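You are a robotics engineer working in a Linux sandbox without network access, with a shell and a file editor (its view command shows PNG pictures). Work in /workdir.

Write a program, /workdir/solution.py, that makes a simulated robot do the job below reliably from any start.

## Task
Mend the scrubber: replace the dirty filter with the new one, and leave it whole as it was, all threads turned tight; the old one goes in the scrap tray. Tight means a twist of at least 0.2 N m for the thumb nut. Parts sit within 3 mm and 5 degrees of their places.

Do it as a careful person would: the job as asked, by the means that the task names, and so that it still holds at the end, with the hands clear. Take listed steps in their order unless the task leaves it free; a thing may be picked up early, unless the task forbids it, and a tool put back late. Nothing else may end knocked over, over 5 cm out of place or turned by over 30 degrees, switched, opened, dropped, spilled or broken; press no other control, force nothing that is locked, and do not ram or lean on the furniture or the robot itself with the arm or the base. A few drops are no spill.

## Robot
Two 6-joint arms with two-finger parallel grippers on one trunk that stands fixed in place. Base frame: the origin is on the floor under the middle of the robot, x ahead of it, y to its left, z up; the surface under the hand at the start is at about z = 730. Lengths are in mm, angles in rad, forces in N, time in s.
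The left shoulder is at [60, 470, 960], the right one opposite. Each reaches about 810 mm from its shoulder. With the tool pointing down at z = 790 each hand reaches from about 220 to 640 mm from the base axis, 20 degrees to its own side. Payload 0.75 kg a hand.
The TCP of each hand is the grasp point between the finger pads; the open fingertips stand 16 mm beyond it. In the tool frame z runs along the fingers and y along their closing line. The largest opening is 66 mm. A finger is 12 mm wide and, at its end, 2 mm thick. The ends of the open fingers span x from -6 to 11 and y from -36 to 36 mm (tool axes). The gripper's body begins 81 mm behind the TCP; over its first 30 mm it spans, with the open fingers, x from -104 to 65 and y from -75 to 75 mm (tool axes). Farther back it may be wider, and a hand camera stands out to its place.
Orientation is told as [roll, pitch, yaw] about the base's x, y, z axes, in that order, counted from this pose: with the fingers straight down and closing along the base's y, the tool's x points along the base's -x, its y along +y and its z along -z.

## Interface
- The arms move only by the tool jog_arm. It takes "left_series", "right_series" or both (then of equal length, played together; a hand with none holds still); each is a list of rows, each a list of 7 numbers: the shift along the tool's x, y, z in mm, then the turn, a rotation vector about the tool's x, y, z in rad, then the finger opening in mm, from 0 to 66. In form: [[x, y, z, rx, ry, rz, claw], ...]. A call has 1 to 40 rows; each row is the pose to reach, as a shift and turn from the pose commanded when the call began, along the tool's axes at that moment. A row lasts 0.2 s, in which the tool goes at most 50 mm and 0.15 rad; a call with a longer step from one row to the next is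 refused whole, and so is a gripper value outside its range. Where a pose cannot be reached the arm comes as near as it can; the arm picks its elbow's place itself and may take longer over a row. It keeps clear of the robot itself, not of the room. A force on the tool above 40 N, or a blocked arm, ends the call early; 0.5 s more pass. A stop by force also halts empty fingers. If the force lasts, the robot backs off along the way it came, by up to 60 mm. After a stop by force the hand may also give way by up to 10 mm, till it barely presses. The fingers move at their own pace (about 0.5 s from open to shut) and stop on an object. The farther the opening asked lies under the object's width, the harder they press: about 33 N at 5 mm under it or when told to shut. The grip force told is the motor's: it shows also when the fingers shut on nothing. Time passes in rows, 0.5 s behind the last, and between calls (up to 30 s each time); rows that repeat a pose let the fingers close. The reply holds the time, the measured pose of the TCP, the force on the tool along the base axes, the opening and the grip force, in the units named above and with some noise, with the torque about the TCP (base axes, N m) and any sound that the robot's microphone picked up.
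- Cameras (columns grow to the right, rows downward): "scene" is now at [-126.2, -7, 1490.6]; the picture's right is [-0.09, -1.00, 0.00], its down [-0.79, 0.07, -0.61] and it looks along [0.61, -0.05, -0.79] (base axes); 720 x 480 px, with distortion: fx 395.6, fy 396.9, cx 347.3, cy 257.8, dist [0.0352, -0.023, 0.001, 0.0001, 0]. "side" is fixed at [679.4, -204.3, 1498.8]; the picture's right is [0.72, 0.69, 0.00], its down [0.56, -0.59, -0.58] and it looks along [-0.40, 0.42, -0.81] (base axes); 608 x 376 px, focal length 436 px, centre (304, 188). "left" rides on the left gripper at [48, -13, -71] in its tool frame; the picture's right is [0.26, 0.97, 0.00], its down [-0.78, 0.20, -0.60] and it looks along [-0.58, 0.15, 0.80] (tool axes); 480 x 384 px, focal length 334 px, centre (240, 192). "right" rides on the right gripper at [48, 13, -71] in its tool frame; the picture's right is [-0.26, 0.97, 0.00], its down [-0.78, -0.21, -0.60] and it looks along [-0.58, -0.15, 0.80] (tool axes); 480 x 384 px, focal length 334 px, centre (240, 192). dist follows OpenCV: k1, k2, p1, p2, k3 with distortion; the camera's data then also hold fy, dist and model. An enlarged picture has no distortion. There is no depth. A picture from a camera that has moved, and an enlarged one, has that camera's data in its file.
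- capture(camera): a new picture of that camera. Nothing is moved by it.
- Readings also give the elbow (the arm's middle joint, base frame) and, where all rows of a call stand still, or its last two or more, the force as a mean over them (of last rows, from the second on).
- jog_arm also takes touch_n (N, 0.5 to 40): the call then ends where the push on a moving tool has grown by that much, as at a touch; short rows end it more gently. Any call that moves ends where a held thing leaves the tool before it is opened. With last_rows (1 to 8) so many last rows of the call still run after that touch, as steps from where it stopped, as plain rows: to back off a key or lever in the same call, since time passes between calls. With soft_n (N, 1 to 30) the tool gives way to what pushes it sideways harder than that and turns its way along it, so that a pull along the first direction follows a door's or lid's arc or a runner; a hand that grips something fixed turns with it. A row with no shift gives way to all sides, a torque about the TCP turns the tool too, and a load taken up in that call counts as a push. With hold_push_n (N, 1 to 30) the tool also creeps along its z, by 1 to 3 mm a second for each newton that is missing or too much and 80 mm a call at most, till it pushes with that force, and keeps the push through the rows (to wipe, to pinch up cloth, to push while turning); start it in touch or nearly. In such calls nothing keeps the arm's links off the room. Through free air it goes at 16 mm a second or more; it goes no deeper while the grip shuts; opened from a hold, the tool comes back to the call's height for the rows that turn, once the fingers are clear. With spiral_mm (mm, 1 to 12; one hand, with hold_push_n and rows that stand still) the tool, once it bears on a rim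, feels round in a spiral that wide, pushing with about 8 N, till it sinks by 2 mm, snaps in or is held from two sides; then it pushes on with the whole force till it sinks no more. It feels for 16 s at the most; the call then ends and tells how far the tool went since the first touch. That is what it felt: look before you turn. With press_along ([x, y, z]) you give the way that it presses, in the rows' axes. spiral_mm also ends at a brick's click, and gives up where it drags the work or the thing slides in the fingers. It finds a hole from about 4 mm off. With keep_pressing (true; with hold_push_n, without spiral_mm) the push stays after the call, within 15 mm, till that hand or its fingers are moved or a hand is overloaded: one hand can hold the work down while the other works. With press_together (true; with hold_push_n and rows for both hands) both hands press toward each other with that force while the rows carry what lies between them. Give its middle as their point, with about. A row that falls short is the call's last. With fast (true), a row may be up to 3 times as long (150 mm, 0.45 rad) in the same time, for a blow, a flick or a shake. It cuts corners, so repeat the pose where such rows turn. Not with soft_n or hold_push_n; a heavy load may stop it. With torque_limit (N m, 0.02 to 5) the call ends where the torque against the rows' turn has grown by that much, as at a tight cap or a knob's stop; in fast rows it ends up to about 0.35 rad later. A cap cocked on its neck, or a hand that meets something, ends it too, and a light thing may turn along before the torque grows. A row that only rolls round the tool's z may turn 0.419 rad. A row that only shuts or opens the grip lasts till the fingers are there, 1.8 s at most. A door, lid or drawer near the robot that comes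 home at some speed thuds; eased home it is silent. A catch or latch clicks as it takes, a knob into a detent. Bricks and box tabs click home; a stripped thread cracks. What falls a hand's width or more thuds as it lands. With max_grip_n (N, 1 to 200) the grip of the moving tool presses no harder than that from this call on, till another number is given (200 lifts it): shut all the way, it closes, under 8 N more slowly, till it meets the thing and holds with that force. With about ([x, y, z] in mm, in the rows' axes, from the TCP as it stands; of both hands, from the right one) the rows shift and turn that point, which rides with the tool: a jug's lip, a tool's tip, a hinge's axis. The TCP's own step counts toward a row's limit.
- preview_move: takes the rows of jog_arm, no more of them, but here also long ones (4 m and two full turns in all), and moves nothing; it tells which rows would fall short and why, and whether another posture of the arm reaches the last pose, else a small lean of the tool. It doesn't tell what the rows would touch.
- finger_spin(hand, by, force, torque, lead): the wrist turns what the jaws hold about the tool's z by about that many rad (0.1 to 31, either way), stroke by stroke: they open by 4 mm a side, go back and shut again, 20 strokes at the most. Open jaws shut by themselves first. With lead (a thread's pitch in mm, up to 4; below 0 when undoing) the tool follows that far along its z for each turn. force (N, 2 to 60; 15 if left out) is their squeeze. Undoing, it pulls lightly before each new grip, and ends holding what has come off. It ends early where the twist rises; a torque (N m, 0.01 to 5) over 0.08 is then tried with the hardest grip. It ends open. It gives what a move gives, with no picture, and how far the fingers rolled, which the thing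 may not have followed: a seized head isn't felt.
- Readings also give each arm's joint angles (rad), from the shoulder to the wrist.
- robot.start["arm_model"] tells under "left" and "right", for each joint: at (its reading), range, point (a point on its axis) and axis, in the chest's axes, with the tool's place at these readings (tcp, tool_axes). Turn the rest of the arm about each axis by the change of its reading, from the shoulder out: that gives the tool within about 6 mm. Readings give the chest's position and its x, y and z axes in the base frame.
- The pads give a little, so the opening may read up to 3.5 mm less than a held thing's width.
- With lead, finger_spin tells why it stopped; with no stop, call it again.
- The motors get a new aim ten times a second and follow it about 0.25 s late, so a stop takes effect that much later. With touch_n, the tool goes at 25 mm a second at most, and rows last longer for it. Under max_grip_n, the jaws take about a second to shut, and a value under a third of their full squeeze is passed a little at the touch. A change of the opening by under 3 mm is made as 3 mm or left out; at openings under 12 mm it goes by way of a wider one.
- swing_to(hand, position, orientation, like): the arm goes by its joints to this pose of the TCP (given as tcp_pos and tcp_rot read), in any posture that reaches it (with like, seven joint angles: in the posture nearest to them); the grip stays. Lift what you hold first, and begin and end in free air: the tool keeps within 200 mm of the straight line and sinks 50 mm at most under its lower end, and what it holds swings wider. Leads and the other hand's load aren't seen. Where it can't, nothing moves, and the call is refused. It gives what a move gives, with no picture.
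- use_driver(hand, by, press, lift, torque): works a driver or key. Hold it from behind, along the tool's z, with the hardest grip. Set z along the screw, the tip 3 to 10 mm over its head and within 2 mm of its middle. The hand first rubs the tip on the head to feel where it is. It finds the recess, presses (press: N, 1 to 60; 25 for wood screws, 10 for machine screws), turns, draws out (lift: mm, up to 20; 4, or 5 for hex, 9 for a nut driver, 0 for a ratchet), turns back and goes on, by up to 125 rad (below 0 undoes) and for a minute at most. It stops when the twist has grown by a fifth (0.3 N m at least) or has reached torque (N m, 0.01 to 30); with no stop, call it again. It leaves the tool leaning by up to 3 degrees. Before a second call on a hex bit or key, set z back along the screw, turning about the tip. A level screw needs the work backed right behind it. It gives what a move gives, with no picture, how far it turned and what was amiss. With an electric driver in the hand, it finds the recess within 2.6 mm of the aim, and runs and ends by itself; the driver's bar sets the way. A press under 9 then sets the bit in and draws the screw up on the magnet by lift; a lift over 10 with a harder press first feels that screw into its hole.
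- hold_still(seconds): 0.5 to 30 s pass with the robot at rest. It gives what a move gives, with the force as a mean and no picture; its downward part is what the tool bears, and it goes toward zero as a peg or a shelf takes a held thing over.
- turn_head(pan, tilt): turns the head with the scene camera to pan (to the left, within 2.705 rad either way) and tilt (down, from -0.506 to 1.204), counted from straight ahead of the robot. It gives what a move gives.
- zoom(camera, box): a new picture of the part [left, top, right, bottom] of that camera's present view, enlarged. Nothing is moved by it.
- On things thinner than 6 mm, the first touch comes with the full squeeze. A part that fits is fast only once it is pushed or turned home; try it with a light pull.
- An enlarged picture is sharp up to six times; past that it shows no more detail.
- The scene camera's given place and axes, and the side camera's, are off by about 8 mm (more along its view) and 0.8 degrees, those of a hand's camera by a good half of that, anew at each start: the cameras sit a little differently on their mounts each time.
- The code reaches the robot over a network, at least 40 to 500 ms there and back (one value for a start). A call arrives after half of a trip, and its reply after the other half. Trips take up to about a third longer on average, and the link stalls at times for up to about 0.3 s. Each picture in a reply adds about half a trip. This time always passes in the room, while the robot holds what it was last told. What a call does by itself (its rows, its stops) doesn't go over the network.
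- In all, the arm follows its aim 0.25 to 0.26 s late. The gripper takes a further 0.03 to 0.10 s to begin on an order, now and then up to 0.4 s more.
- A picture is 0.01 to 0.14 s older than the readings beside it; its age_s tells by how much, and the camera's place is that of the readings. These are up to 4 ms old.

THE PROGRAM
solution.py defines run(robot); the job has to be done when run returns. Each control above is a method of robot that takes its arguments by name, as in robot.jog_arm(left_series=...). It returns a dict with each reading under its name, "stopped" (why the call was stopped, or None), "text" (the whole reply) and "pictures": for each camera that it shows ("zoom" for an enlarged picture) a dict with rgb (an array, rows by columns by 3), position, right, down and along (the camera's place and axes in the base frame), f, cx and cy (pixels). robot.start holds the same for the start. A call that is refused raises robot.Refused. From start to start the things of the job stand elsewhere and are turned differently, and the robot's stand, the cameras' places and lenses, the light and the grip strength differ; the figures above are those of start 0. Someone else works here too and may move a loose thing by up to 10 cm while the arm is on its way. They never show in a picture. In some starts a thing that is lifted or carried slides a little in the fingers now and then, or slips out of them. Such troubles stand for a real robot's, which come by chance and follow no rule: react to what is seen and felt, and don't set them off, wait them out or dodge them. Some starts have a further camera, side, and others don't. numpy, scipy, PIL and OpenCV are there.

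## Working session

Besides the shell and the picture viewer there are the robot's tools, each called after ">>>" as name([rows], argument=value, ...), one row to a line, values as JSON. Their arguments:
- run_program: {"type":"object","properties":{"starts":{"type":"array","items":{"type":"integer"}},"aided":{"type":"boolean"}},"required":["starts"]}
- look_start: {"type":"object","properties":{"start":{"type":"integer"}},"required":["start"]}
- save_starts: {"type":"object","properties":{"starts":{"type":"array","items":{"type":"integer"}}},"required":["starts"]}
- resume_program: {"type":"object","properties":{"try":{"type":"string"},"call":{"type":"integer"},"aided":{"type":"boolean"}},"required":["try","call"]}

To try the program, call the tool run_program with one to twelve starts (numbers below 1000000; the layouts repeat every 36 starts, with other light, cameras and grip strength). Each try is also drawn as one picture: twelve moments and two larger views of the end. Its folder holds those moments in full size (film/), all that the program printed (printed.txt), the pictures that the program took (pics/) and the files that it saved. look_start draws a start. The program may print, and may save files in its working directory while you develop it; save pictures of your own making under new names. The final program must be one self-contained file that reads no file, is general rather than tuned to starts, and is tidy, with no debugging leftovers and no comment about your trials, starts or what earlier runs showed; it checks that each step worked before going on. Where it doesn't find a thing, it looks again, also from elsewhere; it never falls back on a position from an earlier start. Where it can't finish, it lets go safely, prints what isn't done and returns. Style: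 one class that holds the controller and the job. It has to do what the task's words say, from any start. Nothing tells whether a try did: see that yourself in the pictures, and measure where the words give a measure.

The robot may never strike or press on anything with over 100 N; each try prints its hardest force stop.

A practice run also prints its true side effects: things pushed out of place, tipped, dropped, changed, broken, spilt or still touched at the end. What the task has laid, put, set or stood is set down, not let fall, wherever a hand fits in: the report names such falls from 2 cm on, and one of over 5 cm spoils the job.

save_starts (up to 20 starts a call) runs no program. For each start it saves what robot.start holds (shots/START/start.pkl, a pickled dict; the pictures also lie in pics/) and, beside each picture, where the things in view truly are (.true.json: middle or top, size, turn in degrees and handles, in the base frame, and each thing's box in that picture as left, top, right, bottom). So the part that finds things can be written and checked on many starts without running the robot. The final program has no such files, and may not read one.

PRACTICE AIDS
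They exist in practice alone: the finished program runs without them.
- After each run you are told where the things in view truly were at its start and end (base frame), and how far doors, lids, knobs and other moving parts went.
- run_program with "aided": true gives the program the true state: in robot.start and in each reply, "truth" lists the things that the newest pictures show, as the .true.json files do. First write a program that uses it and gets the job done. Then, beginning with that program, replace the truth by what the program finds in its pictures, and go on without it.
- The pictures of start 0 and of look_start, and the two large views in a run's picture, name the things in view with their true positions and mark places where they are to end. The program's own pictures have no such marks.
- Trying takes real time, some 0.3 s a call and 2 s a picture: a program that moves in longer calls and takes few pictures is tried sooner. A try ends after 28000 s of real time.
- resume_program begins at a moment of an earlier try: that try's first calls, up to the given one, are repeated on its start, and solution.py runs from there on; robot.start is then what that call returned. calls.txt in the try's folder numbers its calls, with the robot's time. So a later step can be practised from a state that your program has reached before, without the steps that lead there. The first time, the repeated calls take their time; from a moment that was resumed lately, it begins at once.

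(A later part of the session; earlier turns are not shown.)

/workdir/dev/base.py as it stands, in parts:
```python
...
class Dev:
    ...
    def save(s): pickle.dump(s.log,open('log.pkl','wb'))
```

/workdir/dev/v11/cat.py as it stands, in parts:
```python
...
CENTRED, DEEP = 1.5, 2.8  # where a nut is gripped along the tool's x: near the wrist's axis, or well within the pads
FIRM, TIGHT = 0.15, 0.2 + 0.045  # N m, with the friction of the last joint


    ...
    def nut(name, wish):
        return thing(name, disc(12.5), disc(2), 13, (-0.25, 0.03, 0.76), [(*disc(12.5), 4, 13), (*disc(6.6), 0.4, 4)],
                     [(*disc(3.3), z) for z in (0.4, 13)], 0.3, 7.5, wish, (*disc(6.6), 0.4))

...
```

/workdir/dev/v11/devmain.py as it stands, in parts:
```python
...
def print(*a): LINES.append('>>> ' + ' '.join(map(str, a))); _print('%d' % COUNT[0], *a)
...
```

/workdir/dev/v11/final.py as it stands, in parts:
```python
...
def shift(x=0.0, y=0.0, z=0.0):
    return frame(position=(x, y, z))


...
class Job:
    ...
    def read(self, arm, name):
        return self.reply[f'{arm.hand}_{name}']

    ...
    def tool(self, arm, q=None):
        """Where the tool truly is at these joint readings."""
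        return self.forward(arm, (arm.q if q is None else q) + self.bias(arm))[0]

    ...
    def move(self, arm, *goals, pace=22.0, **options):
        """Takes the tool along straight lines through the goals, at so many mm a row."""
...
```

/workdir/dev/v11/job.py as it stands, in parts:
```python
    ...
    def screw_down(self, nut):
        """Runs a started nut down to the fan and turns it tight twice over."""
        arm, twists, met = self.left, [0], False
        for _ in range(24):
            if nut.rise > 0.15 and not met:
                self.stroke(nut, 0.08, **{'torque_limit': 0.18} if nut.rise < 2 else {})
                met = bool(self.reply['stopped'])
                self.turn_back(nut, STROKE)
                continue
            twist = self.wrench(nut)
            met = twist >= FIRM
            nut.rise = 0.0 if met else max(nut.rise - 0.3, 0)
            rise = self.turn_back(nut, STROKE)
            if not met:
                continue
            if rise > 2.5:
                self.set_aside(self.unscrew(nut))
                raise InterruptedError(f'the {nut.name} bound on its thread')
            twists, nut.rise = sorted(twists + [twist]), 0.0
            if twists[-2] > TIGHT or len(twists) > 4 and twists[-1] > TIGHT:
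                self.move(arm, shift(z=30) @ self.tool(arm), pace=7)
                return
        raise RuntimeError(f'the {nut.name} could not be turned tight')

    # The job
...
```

```bash
cd /workdir/runs; ls 035_start5011/pics | wc -l; ls 035_start5011/pics | tail -130 | tr '\n' ' '; ls 035_start5011/film; awk '$1>600' 035_start5011/calls.txt | awk '{printf "%s:%s:%s ", $1,int($2),substr($4,1,1)}'
```

```text
308
453_left.json 453_left.png 457_left.json 457_left.png 459_left.json 459_left.png 469_left.json 469_left.png 474_left.json 474_left.png 479_left.json 479_left.png 487_left.json 487_left.png 497_left.json 497_left.png 502_left.json 502_left.png 509_left.json 509_left.png 515_left.json 515_left.png 527_left.json 527_left.png 531_left.json 531_left.png 533_left.json 533_left.png 535_left.json 535_left.png 539_left.json 539_left.png 541_left.json 541_left.png 552_left.json 552_left.png 561_left.json 561_left.png 565_left.json 565_left.png 567_left.json 567_left.png 570_left.json 570_left.png 576_left.json 576_left.png 578_left.json 578_left.png 588_left.json 588_left.png 598_left.json 598_left.png 615_left.json 615_left.png 619_left.json 619_left.png 621_left.json 621_left.png 623_left.json 623_left.png 627_left.json 627_left.png 629_left.json 629_left.png 631_left.json 631_left.png 636_left.json 636_left.png 647_left.json 647_left.png 654_left.json 654_left.png 657_left.json 657_left.png 668_left.json 668_left.png 671_left.json 671_left.png 676_left.json 676_left.png 689_left.json 689_left.png 701_left.json 701_left.png 716_left.json 716_left.png 733_left.json 733_left.png 747_left.json 747_left.png 760_left.json 760_left.png 786_left.json 786_left.png 808_left.json 808_left.png 834_left.json 834_left.png 854_left.json 854_left.png 857_left.json 857_left.png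 860_left.json 860_left.png 867_left.json 867_left.png 869_left.json 869_left.png 872_left.json 872_left.png 877_left.json 877_left.png 888_left.json 888_left.png 891_left.json 891_left.png 896_left.json 896_left.png 913_left.json 913_left.png 926_left.json 926_left.png 939_left.json 939_left.png 953_left.json 953_left.png 966_left.json 966_left.png 983_left.json 983_left.png 00_0s.png
01_53s.png
02_99s.png
03_138s.png
04_222s.png
05_351s.png
06_544s.png
07_706s.png
08_870s.png
09_1020s.png
10_1254s.png
11_1503s.png
601:893:j 602:896:j 603:896:c 604:900:j 605:901:j 606:904:j 607:905:j 608:906:j 609:907:j 610:908:j 611:910:j 612:911:j 613:913:j 614:914:c 615:917:j 616:917:c 617:918:j 618:919:j 619:921:j 620:924:j 621:924:c 622:927:j 623:929:j 624:930:j 625:931:j 626:932:j 627:933:j 628:934:j 629:937:j 630:938:j 631:939:j 632:940:j 633:944:j 634:944:c 635:948:j 636:949:j 637:950:j 638:951:j 639:952:j 640:953:j 641:956:j 642:957:j 643:958:j 644:959:j 645:963:j 646:963:c 647:966:j 648:967:j 649:969:j 650:969:j 651:971:j 652:971:j 653:975:j 654:976:j 655:977:j 656:978:j 657:979:j 658:980:j 659:984:j 660:984:c 661:987:j 662:989:j 663:990:j 664:991:j 665:992:j 666:993:j 667:994:j 668:995:j 669:996:j 670:1000:j 671:1001:j 672:1002:j 673:1003:j 674:1004:j 675:1005:j 676:1009:j 677:1009:c 678:1010:j 679:1012:j 680:1013:j 681:1014:j 682:1015:j 683:1016:j 684:1019:j 685:1020:j 686:1022:j 687:1023:j 688:1024:j 689:1028:j 690:1028:c 691:1029:j 692:1030:j 693:1031:j 694:1032:j 695:1033:j 696:1034:j 697:1038:j 698:1039:j 699:1040:j 700:1041:j 701:1042:j 702:1046:j 703:1046:c 704:1047:j 705:1048:j 706:1050:j 707:1051:j 708:1052:j 709:1053:j 710:1054:j 711:1055:j 712:1056:j 713:1057:j 714:1059:j 715:1060:j 716:1061:j 717:1062:j 718:1064:j 719:1065:j 720:1066:j 721:1068:j 722:1069:j 723:1070:j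 724:1071:j 725:1072:j 726:1073:j 727:1075:j 728:1075:c 729:1077:j 730:1078:j 731:1079:j 732:1080:j 733:1081:j 734:1082:j 735:1083:j 736:1085:j 737:1086:j 738:1087:j 739:1088:j 740:1090:j 741:1091:j 742:1092:j 743:1093:j 744:1095:j 745:1095:j 746:1096:j 747:1098:j 748:1099:j 749:1101:j 750:1101:c 751:1104:j 752:1105:j 753:1107:j 754:1108:j 755:1109:j 756:1110:j 757:1111:j 758:1112:j 759:1113:j 760:1114:j 761:1115:j 762:1117:j 763:1118:j 764:1119:j 765:1120:j 766:1122:j 767:1123:j 768:1124:j 769:1126:j 770:1127:j 771:1128:j 772:1129:j 773:1130:j 774:1131:j 775:1132:c 776:1134:j 777:1135:j 778:1136:j 779:1137:j 780:1138:j 781:1139:j 782:1140:j 783:1141:j 784:1143:j 785:1144:j 786:1145:j 787:1146:j 788:1148:j 789:1149:j 790:1150:j 791:1151:j 792:1152:j 793:1153:j 794:1154:j 795:1155:c 796:1157:j 797:1161:j 798:1162:c 799:1164:j 800:1165:j 801:1165:c 802:1168:j 803:1169:j 804:1170:j 805:1172:j 806:1173:j 807:1174:j 808:1174:c 809:1178:j 810:1178:c 811:1180:j 812:1181:j 813:1181:c 814:1183:j 815:1184:j 816:1185:j 817:1188:j 818:1188:c 819:1189:j 820:1191:j 821:1192:j 822:1193:j 823:1194:j 824:1195:j 825:1197:j 826:1198:j 827:1200:j 828:1200:c 829:1202:j 830:1205:j 831:1205:c 832:1206:j 833:1207:j 834:1209:j 835:1212:j 836:1212:c 837:1214:j 838:1215:j 839:1216:j 840:1217:j 841:1218:j 842:1219:j 843:1220:j 844:1221:j 845:1222:j 846:1223:j 847:1224:j 848:1228:j 849:1228:j 850:1230:j 851:1231:j 852:1234:j 853:1234:c 854:1236:j 855:1237:j 856:1238:j 857:1239:j 858:1240:j 859:1241:j 860:1242:j 861:1246:j 862:1247:j 863:1248:j 864:1249:j 865:1252:j 866:1253:c 867:1254:j 868:1255:j 869:1256:j 870:1257:j 871:1258:j 872:1261:j 873:1262:j 874:1263:j 875:1265:j 876:1266:j 877:1269:j 878:1269:c 879:1271:j 880:1272:j 881:1273:j 882:1274:j 883:1275:j 884:1276:j 885:1279:j 886:1280:j 887:1281:j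 888:1283:j 889:1284:j 890:1285:j 891:1289:j 892:1289:c 893:1290:j 894:1292:j 895:1293:j 896:1294:j 897:1295:j 898:1296:j 899:1297:j 900:1300:j 901:1301:j 902:1302:j 903:1304:j 904:1307:j 905:1307:c 906:1309:j 907:1310:j 908:1311:j 909:1313:j 910:1314:j 911:1315:j 912:1316:j 913:1317:j 914:1318:j 915:1319:j 916:1323:j 917:1324:j 918:1325:j 919:1326:j 920:1330:j 921:1330:c 922:1331:j 923:1332:j 924:1333:j 925:1334:j 926:1336:j 927:1336:j 928:1338:j 929:1339:j 930:1340:j 931:1341:j 932:1342:j 933:1343:j 934:1344:j 935:1345:j 936:1347:j 937:1348:j 938:1349:j 939:1351:j 940:1352:j 941:1353:j 942:1354:j 943:1355:j 944:1356:j 945:1358:j 946:1359:j 947:1360:j 948:1360:c 949:1362:j 950:1363:j 951:1364:j 952:1365:j 953:1366:j 954:1367:j 955:1368:j 956:1370:j 957:1371:j 958:1372:j 959:1373:j 960:1375:j 961:1376:j 962:1377:j 963:1378:j 964:1379:j 965:1380:j 966:1382:j 967:1383:j 968:1383:c 969:1384:j 970:1386:j 971:1387:j 972:1388:j 973:1389:j 974:1392:j 975:1398:j 976:1398:c 977:1404:j 978:1404:c 979:1406:j 980:1407:j 981:1409:j 982:1410:j 983:1410:c 984:1410:c 985:1412:j 986:1413:j 987:1415:j 988:1416:j 989:1417:j 990:1418:j 991:1419:j 992:1420:j 993:1421:j 994:1422:j 995:1424:j 996:1425:j 997:1426:j 998:1428:j 999:1429:j 1000:1430:j 1001:1431:j 1002:1432:j 1003:1433:j 1004:1433:c 1005:1435:j 1006:1436:j 1007:1437:j 1008:1439:j 1009:1440:j 1010:1441:j 1011:1442:j 1012:1443:j 1013:1444:j 1014:1445:j 1015:1446:j 1016:1448:j 1017:1449:j 1018:1450:j 1019:1451:j 1020:1453:j 1021:1453:j 1022:1455:j 1023:1456:j 1024:1457:j 1025:1458:j 1026:1458:c 1027:1460:j 1028:1461:j 1029:1462:j 1030:1463:j 1031:1465:j 1032:1466:j 1033:1467:j 1034:1468:j 1035:1469:j 1036:1470:j 1037:1471:j 1038:1472:j 1039:1474:j 1040:1475:j 1041:1476:j 1042:1478:j 1043:1479:j 1044:1480:j 1045:1481:j 1046:1482:j 1047:1484:j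 1048:1485:j 1049:1485:c 1050:1487:j 1051:1493:j 1052:1493:c 1053:1495:j 1054:1495:c 1055:1498:j 1056:1498:c 1057:1503:j 
```

```bash
cd /workdir/runs; head -3 033_start166/trace.txt | cut -c1-250; tail -12 033_start166/trace.txt | cut -c1-200; python - <<'EOF'
import pickle,sys
sys.path.insert(0,'/workdir/dev')
L=pickle.load(open('033_start166/log.pkl','rb'))
T=[l[2]['truth'] for l in L if l[0]!='fit' and l[2].get('truth')]
for t in (T[0],T[3],T[-2],T[-1]):
    for x in t:
        if 'nut' in x['name'] or x['name']=='filter': print(x)
    print()
EOF
ls 033_start166/film 035_start5011/pics/*true* 2>&1 | head -20
```

```text
0 t0    TRUE base 430,35,785,-90,0; tray 450,200,751,-90,0; fan 430,35,815,-90,0; cart 430,35,796,-90,0; old 430,35,776,-90,0; new 330,-149,748,-87,0; nut 430,71,829,-90,0 430,-1,829,-90,0
0 t0 ===== 0 find the scrubber
5 t9 spots scrubber 0.29 [429.1  30.5 741.9] y90 t0.0; 0.08 [607.6 -86.  739.9] y90 t0.0; 0.03 [ 587.5 -146.5  739.1] y175 t0.0
831 t1422 roll J7 2.273 gap 24.4 32.8 F [-5.8, 7.9, 3.7] M 0.3 [430.9   1.4 843.8]
832 t1423 roll J7 2.208 gap 24.8 32.9 F [-1.5, 2.2, 4.5] M 0.28 [430.8   0.9 843.6]
832 t1423 wrench 0.287
835 t1428 lift 2 2.8
837 t1429 sight left True #214 0.65 [-0.  -0.1  0.1 -0.   0.1 -0.2] s0 [431.2  36.5 738.3] -90.1 [-31   7 -14  50  43  13] 
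837 t1429 rise 0.16 exp 0.00 #215 0.51 [-0.4  0.2  0.2  0.  -0.1 -0. ]
838 t1432 ===== 11 check the work
840 t1438 look left dirty filter True #216 0.81 [ 2.8 -2.7 -0.3 -0.7 -0.5 -0. ] [452.8 202.4 743. ] y0 t0.0
842 t1440 look left scrap tray True #217 0.93 [ 5.2 -2.1 -2.  -0.3  0.3  0.9] [450.8 202.5 739.4] y1 t0.0
844 t1444 sight left True #219 0.69 [ 0.8  0.8  0.3  0.3 -0.3  0.1] s1 [431.2  36.6 738. ] -90.1 [-32   8 -14  50  46  13] 
>>> The scrubber has its new filter, both nuts are tight and the dirty filter lies in the scrap tray.
>>> t 1450.4 cpu 54
{'name': 'filter', 'centre': [330.0, -149.0, 748.0], 'size': [92.0, 54.0, 18.0], 'yaw': -87.0, 'tilt': 0, 'foot_top_z': [739.0, 757.0]}
{'name': 'thumb nut', 'centre': [430.0, 71.0, 829.0], 'size': [26.0, 26.0, 13.0], 'yaw': -90.0, 'tilt': 0, 'foot_top_z': [823.0, 836.0]}
{'name': 'thumb nut', 'centre': [430.0, -1.0, 829.0], 'size': [26.0, 26.0, 13.0], 'yaw': -90.0, 'tilt': 0, 'foot_top_z': [823.0, 836.0]}

{'name': 'filter', 'centre': [330.0, -149.0, 748.0], 'size': [92.0, 54.0, 18.0], 'yaw': -87.0, 'tilt': 0, 'foot_top_z': [739.0, 757.0]}
{'name': 'thumb nut', 'centre': [430.0, 71.0, 829.0], 'size': [26.0, 26.0, 13.0], 'yaw': -90.0, 'tilt': 0, 'foot_top_z': [823.0, 836.0]}
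{'name': 'thumb nut', 'centre': [430.0, -1.0, 829.0], 'size': [26.0, 26.0, 13.0], 'yaw': -90.0, 'tilt': 0, 'foot_top_z': [823.0, 836.0]}

{'name': 'filter', 'centre': [430.0, 35.0, 776.0], 'size': [92.0, 54.0, 18.0], 'yaw': 89.0, 'tilt': 0, 'foot_top_z': [767.0, 785.0]}
{'name': 'thumb nut', 'centre': [430.0, 71.0, 829.0], 'size': [26.0, 26.0, 13.0], 'yaw': 115.0, 'tilt': 0, 'foot_top_z': [823.0, 836.0]}
{'name': 'thumb nut', 'centre': [430.0, -1.0, 829.0], 'size': [26.0, 26.0, 13.0], 'yaw': 64.0, 'tilt': 0, 'foot_top_z': [823.0, 836.0]}

{'name': 'filter', 'centre': [430.0, 35.0, 776.0], 'size': [92.0, 54.0, 18.0], 'yaw': 89.0, 'tilt': 0, 'foot_top_z': [767.0, 785.0]}
{'name': 'thumb nut', 'centre': [430.0, 71.0, 829.0], 'size': [26.0, 26.0, 13.0], 'yaw': 115.0, 'tilt': 0, 'foot_top_z': [823.0, 836.0]}
{'name': 'thumb nut', 'centre': [430.0, -1.0, 829.0], 'size': [26.0, 26.0, 13.0], 'yaw': 64.0, 'tilt': 0, 'foot_top_z': [823.0, 836.0]}

ls: cannot access '035_start5011/pics/*true*': No such file or directory
033_start166/film:
00_0s.png
01_55s.png
02_88s.png
03_144s.png
04_226s.png
05_357s.png
06_490s.png
07_681s.png
08_846s.png
09_1040s.png
10_1216s.png
11_1451s.png
```

```bash
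cd /workdir/runs; cat > ../dev/sheet.py <<'EOF'
import sys,glob,os
from PIL import Image, ImageDraw
run,a,b=sys.argv[1],int(sys.argv[2]),int(sys.argv[3])
fs=sorted((int(os.path.basename(f).split('_')[0]),f) for f in glob.glob('/workdir/runs/%s*/pics/*.png'%run))
fs=[(n,f) for n,f in fs if a<=n<=b]
W,H=320,256; C=5; R=(len(fs)+C-1)//C
im=Image.new('RGB',(W*C,H*R))
for i,(n,f) in enumerate(fs):
    p=Image.open(f).convert('RGB').resize((W,H)); ImageDraw.Draw(p).text((4,4),os.path.basename(f),fill=(255,255,0)); im.paste(p,(i%C*W,i//C*H))
im.save('/tmp/a.png'); print(len(fs))
EOF
ls 035_start5011/pics/*.png | xargs -n1 basename | sort -n | tr '\n' ' ' | sed 's/_left.png//g'; echo; grep -E "capture|zoom" 035_start5011/calls.txt | awk '{printf "%s ",$1}'
```

```text
000 000_right.png 000_scene.png 000_side.png 005_scene.png 006_zoom.png 009 011 014 018_right.png 020_right.png 023_zoom.png 024_zoom.png 027 029 030 047 061 077 093 109 127 146 162 174 175_zoom.png 177 183 186 188 189 202 215 220 246 249 252 253 267 279 290 305 318 338 347 348_zoom.png 351 357 359 362 368 373 374_zoom.png 376 382 384 387 390 396 397_zoom.png 399 406 408 410 413 420 421_zoom.png 424 430 431 433 435 439 440_zoom.png 443 449 451 453 457 459 469 474 479 487 497 502 509 515 527 531 533 535 539 541 552 561 565 567 570 576 578 588 598 615 619 621 623 627 629 631 636 647 654 657 668 671 676 689 701 716 733 747 760 786 808 834 854 857 860 867 869 872 877 888 891 896 913 926 939 953 966 983 1010 1030 1039 1041 1046 1047 1067 1089 1113 1116 1118 1120 
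4 5 7 9 11 14 16 18 19 21 23 24 38 49 62 75 89 104 121 135 146 147 149 154 156 158 159 171 183 187 211 213 216 217 230 241 252 266 278 297 306 307 309 315 317 320 326 330 331 333 339 341 343 346 352 353 355 361 363 365 368 375 376 378 384 385 387 389 393 394 396 402 404 406 410 412 421 426 431 439 448 453 460 466 477 481 483 485 489 491 501 510 514 516 519 524 526 536 546 562 566 568 570 574 576 578 583 593 600 603 614 616 621 634 646 660 677 690 703 728 750 775 795 798 801 808 810 813 818 828 831 836 853 866 878 892 905 921 948 968 976 978 983 984 1004 1026 1049 1052 1054 1056 
```

```bash
cd /workdir/dev; python sheet.py 035_start5011 615 790; cp /tmp/a.png /tmp/b.png; python sheet.py 035_start5011 808 1070
```

```text
21
25
```

View /tmp/b.png

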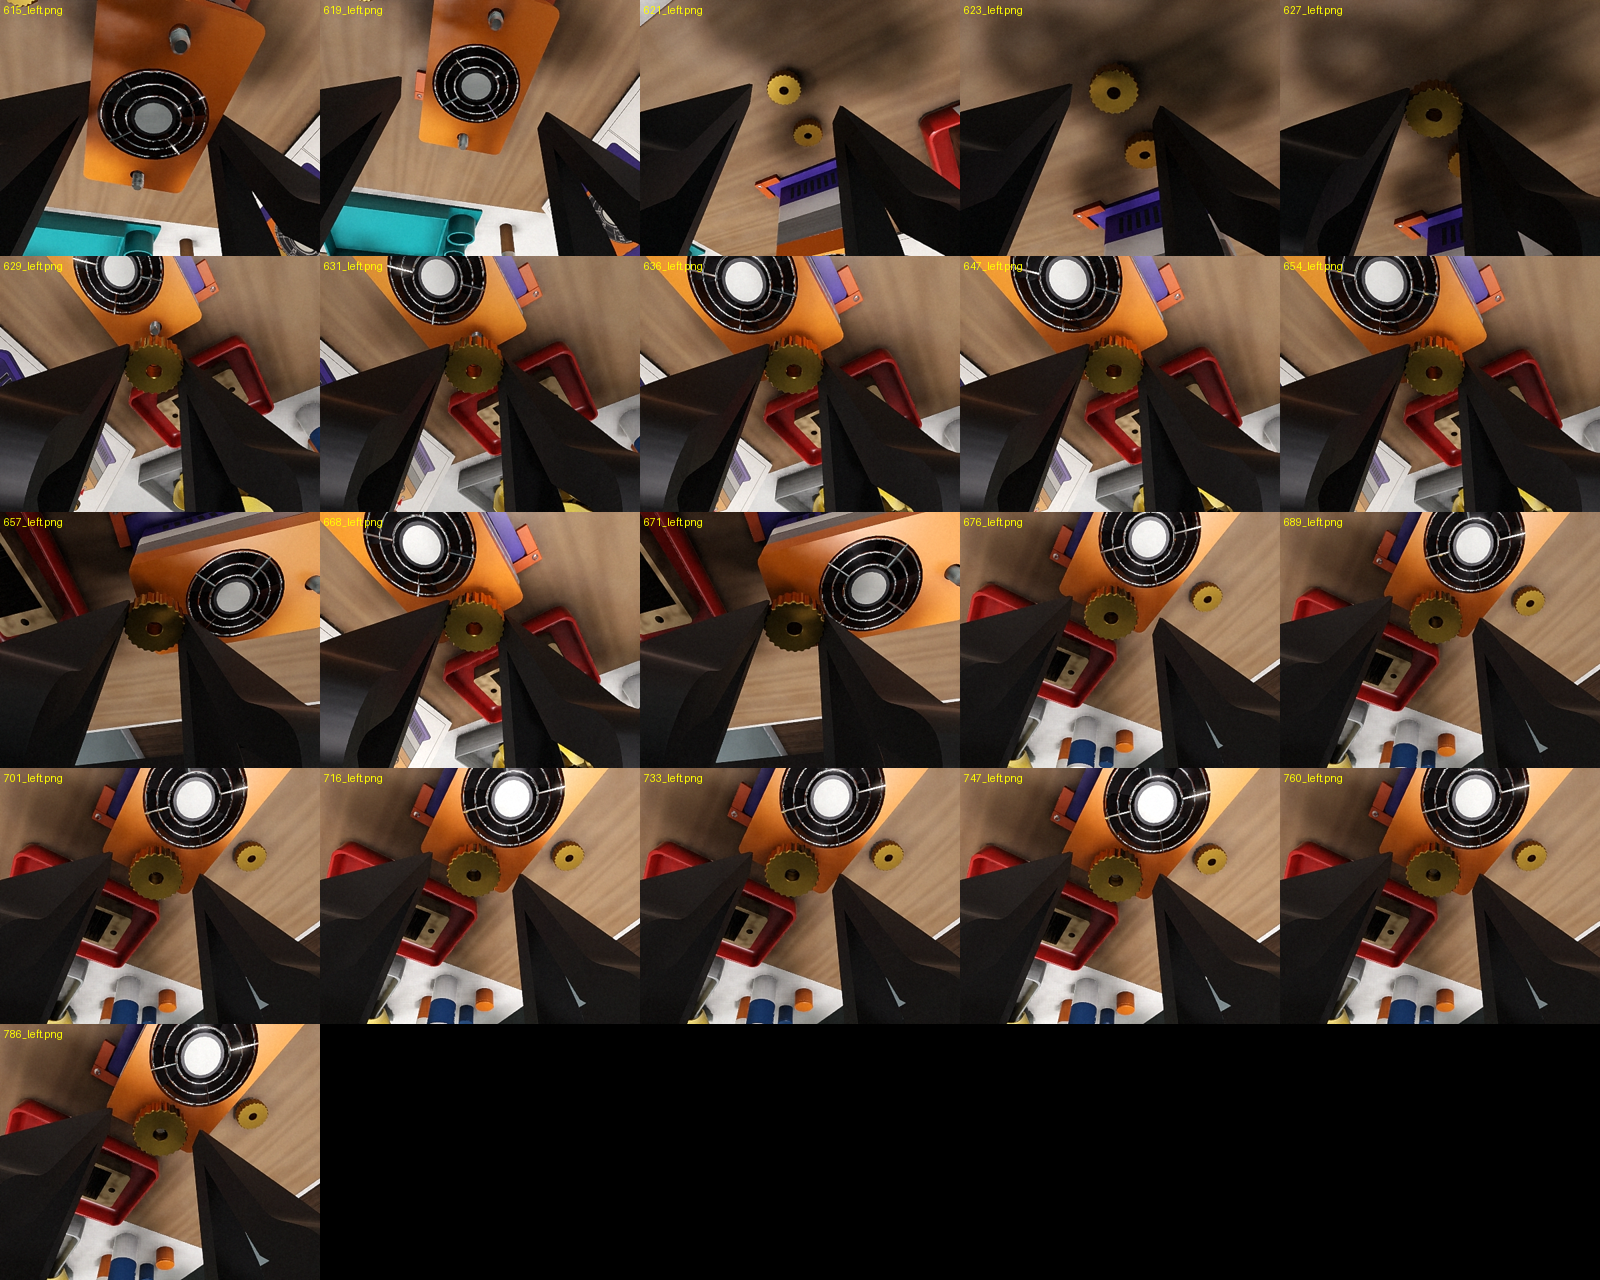

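View /tmp/a.png

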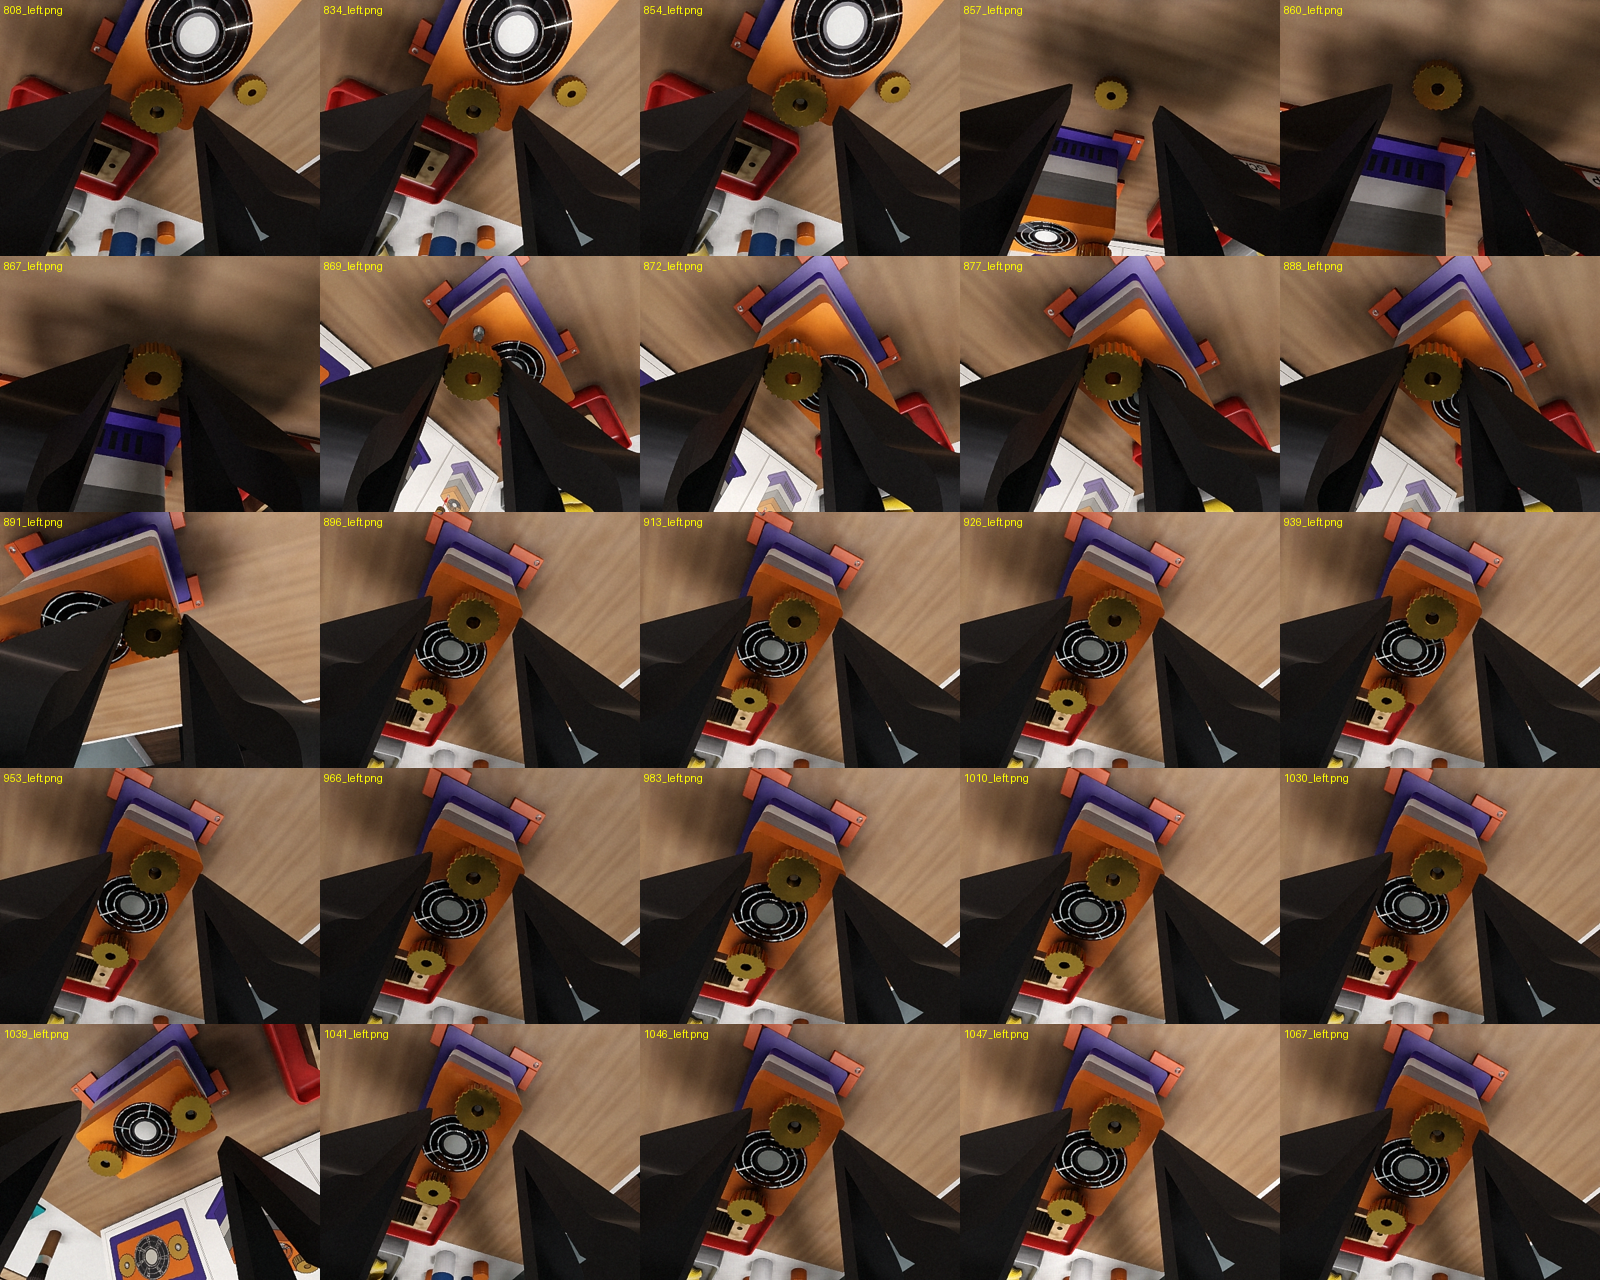

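```bash
cd /workdir/dev; python - <<'EOF'
import re
s=open('cat.py').read()
old="FIRM, TIGHT = 0.15, 0.2 + 0.045  # N m, with the friction of the last joint\n"
new="FRICTION = 0.045  # N m: what the last joint adds to each twist that is read\nFIRM, TIGHT = 0.15, 0.2 + FRICTION\n"
assert old in s; open('cat.py','w').write(s.replace(old,new))
s=open('job.py').read()
old="""                self.move(arm, shift(z=30) @ self.tool(arm), pace=7)
                return
"""
new="""                self.move(arm, shift(z=30) @ self.tool(arm), pace=7)
                print(f'The {nut.name} took a twist of {twists[-1] - FRICTION:.2f} N m.')
                return
"""
assert s.count(old)==1; open('job.py','w').write(s.replace(old,new))
EOF
cat m.py; ./mk.sh m.py; df -h /workdir | tail -1
```

```text
RESUME, FIRST, LAST, CAP = None, 0, 11, 2100
/dev/vda        252G  8.3G   73G  11% /
```

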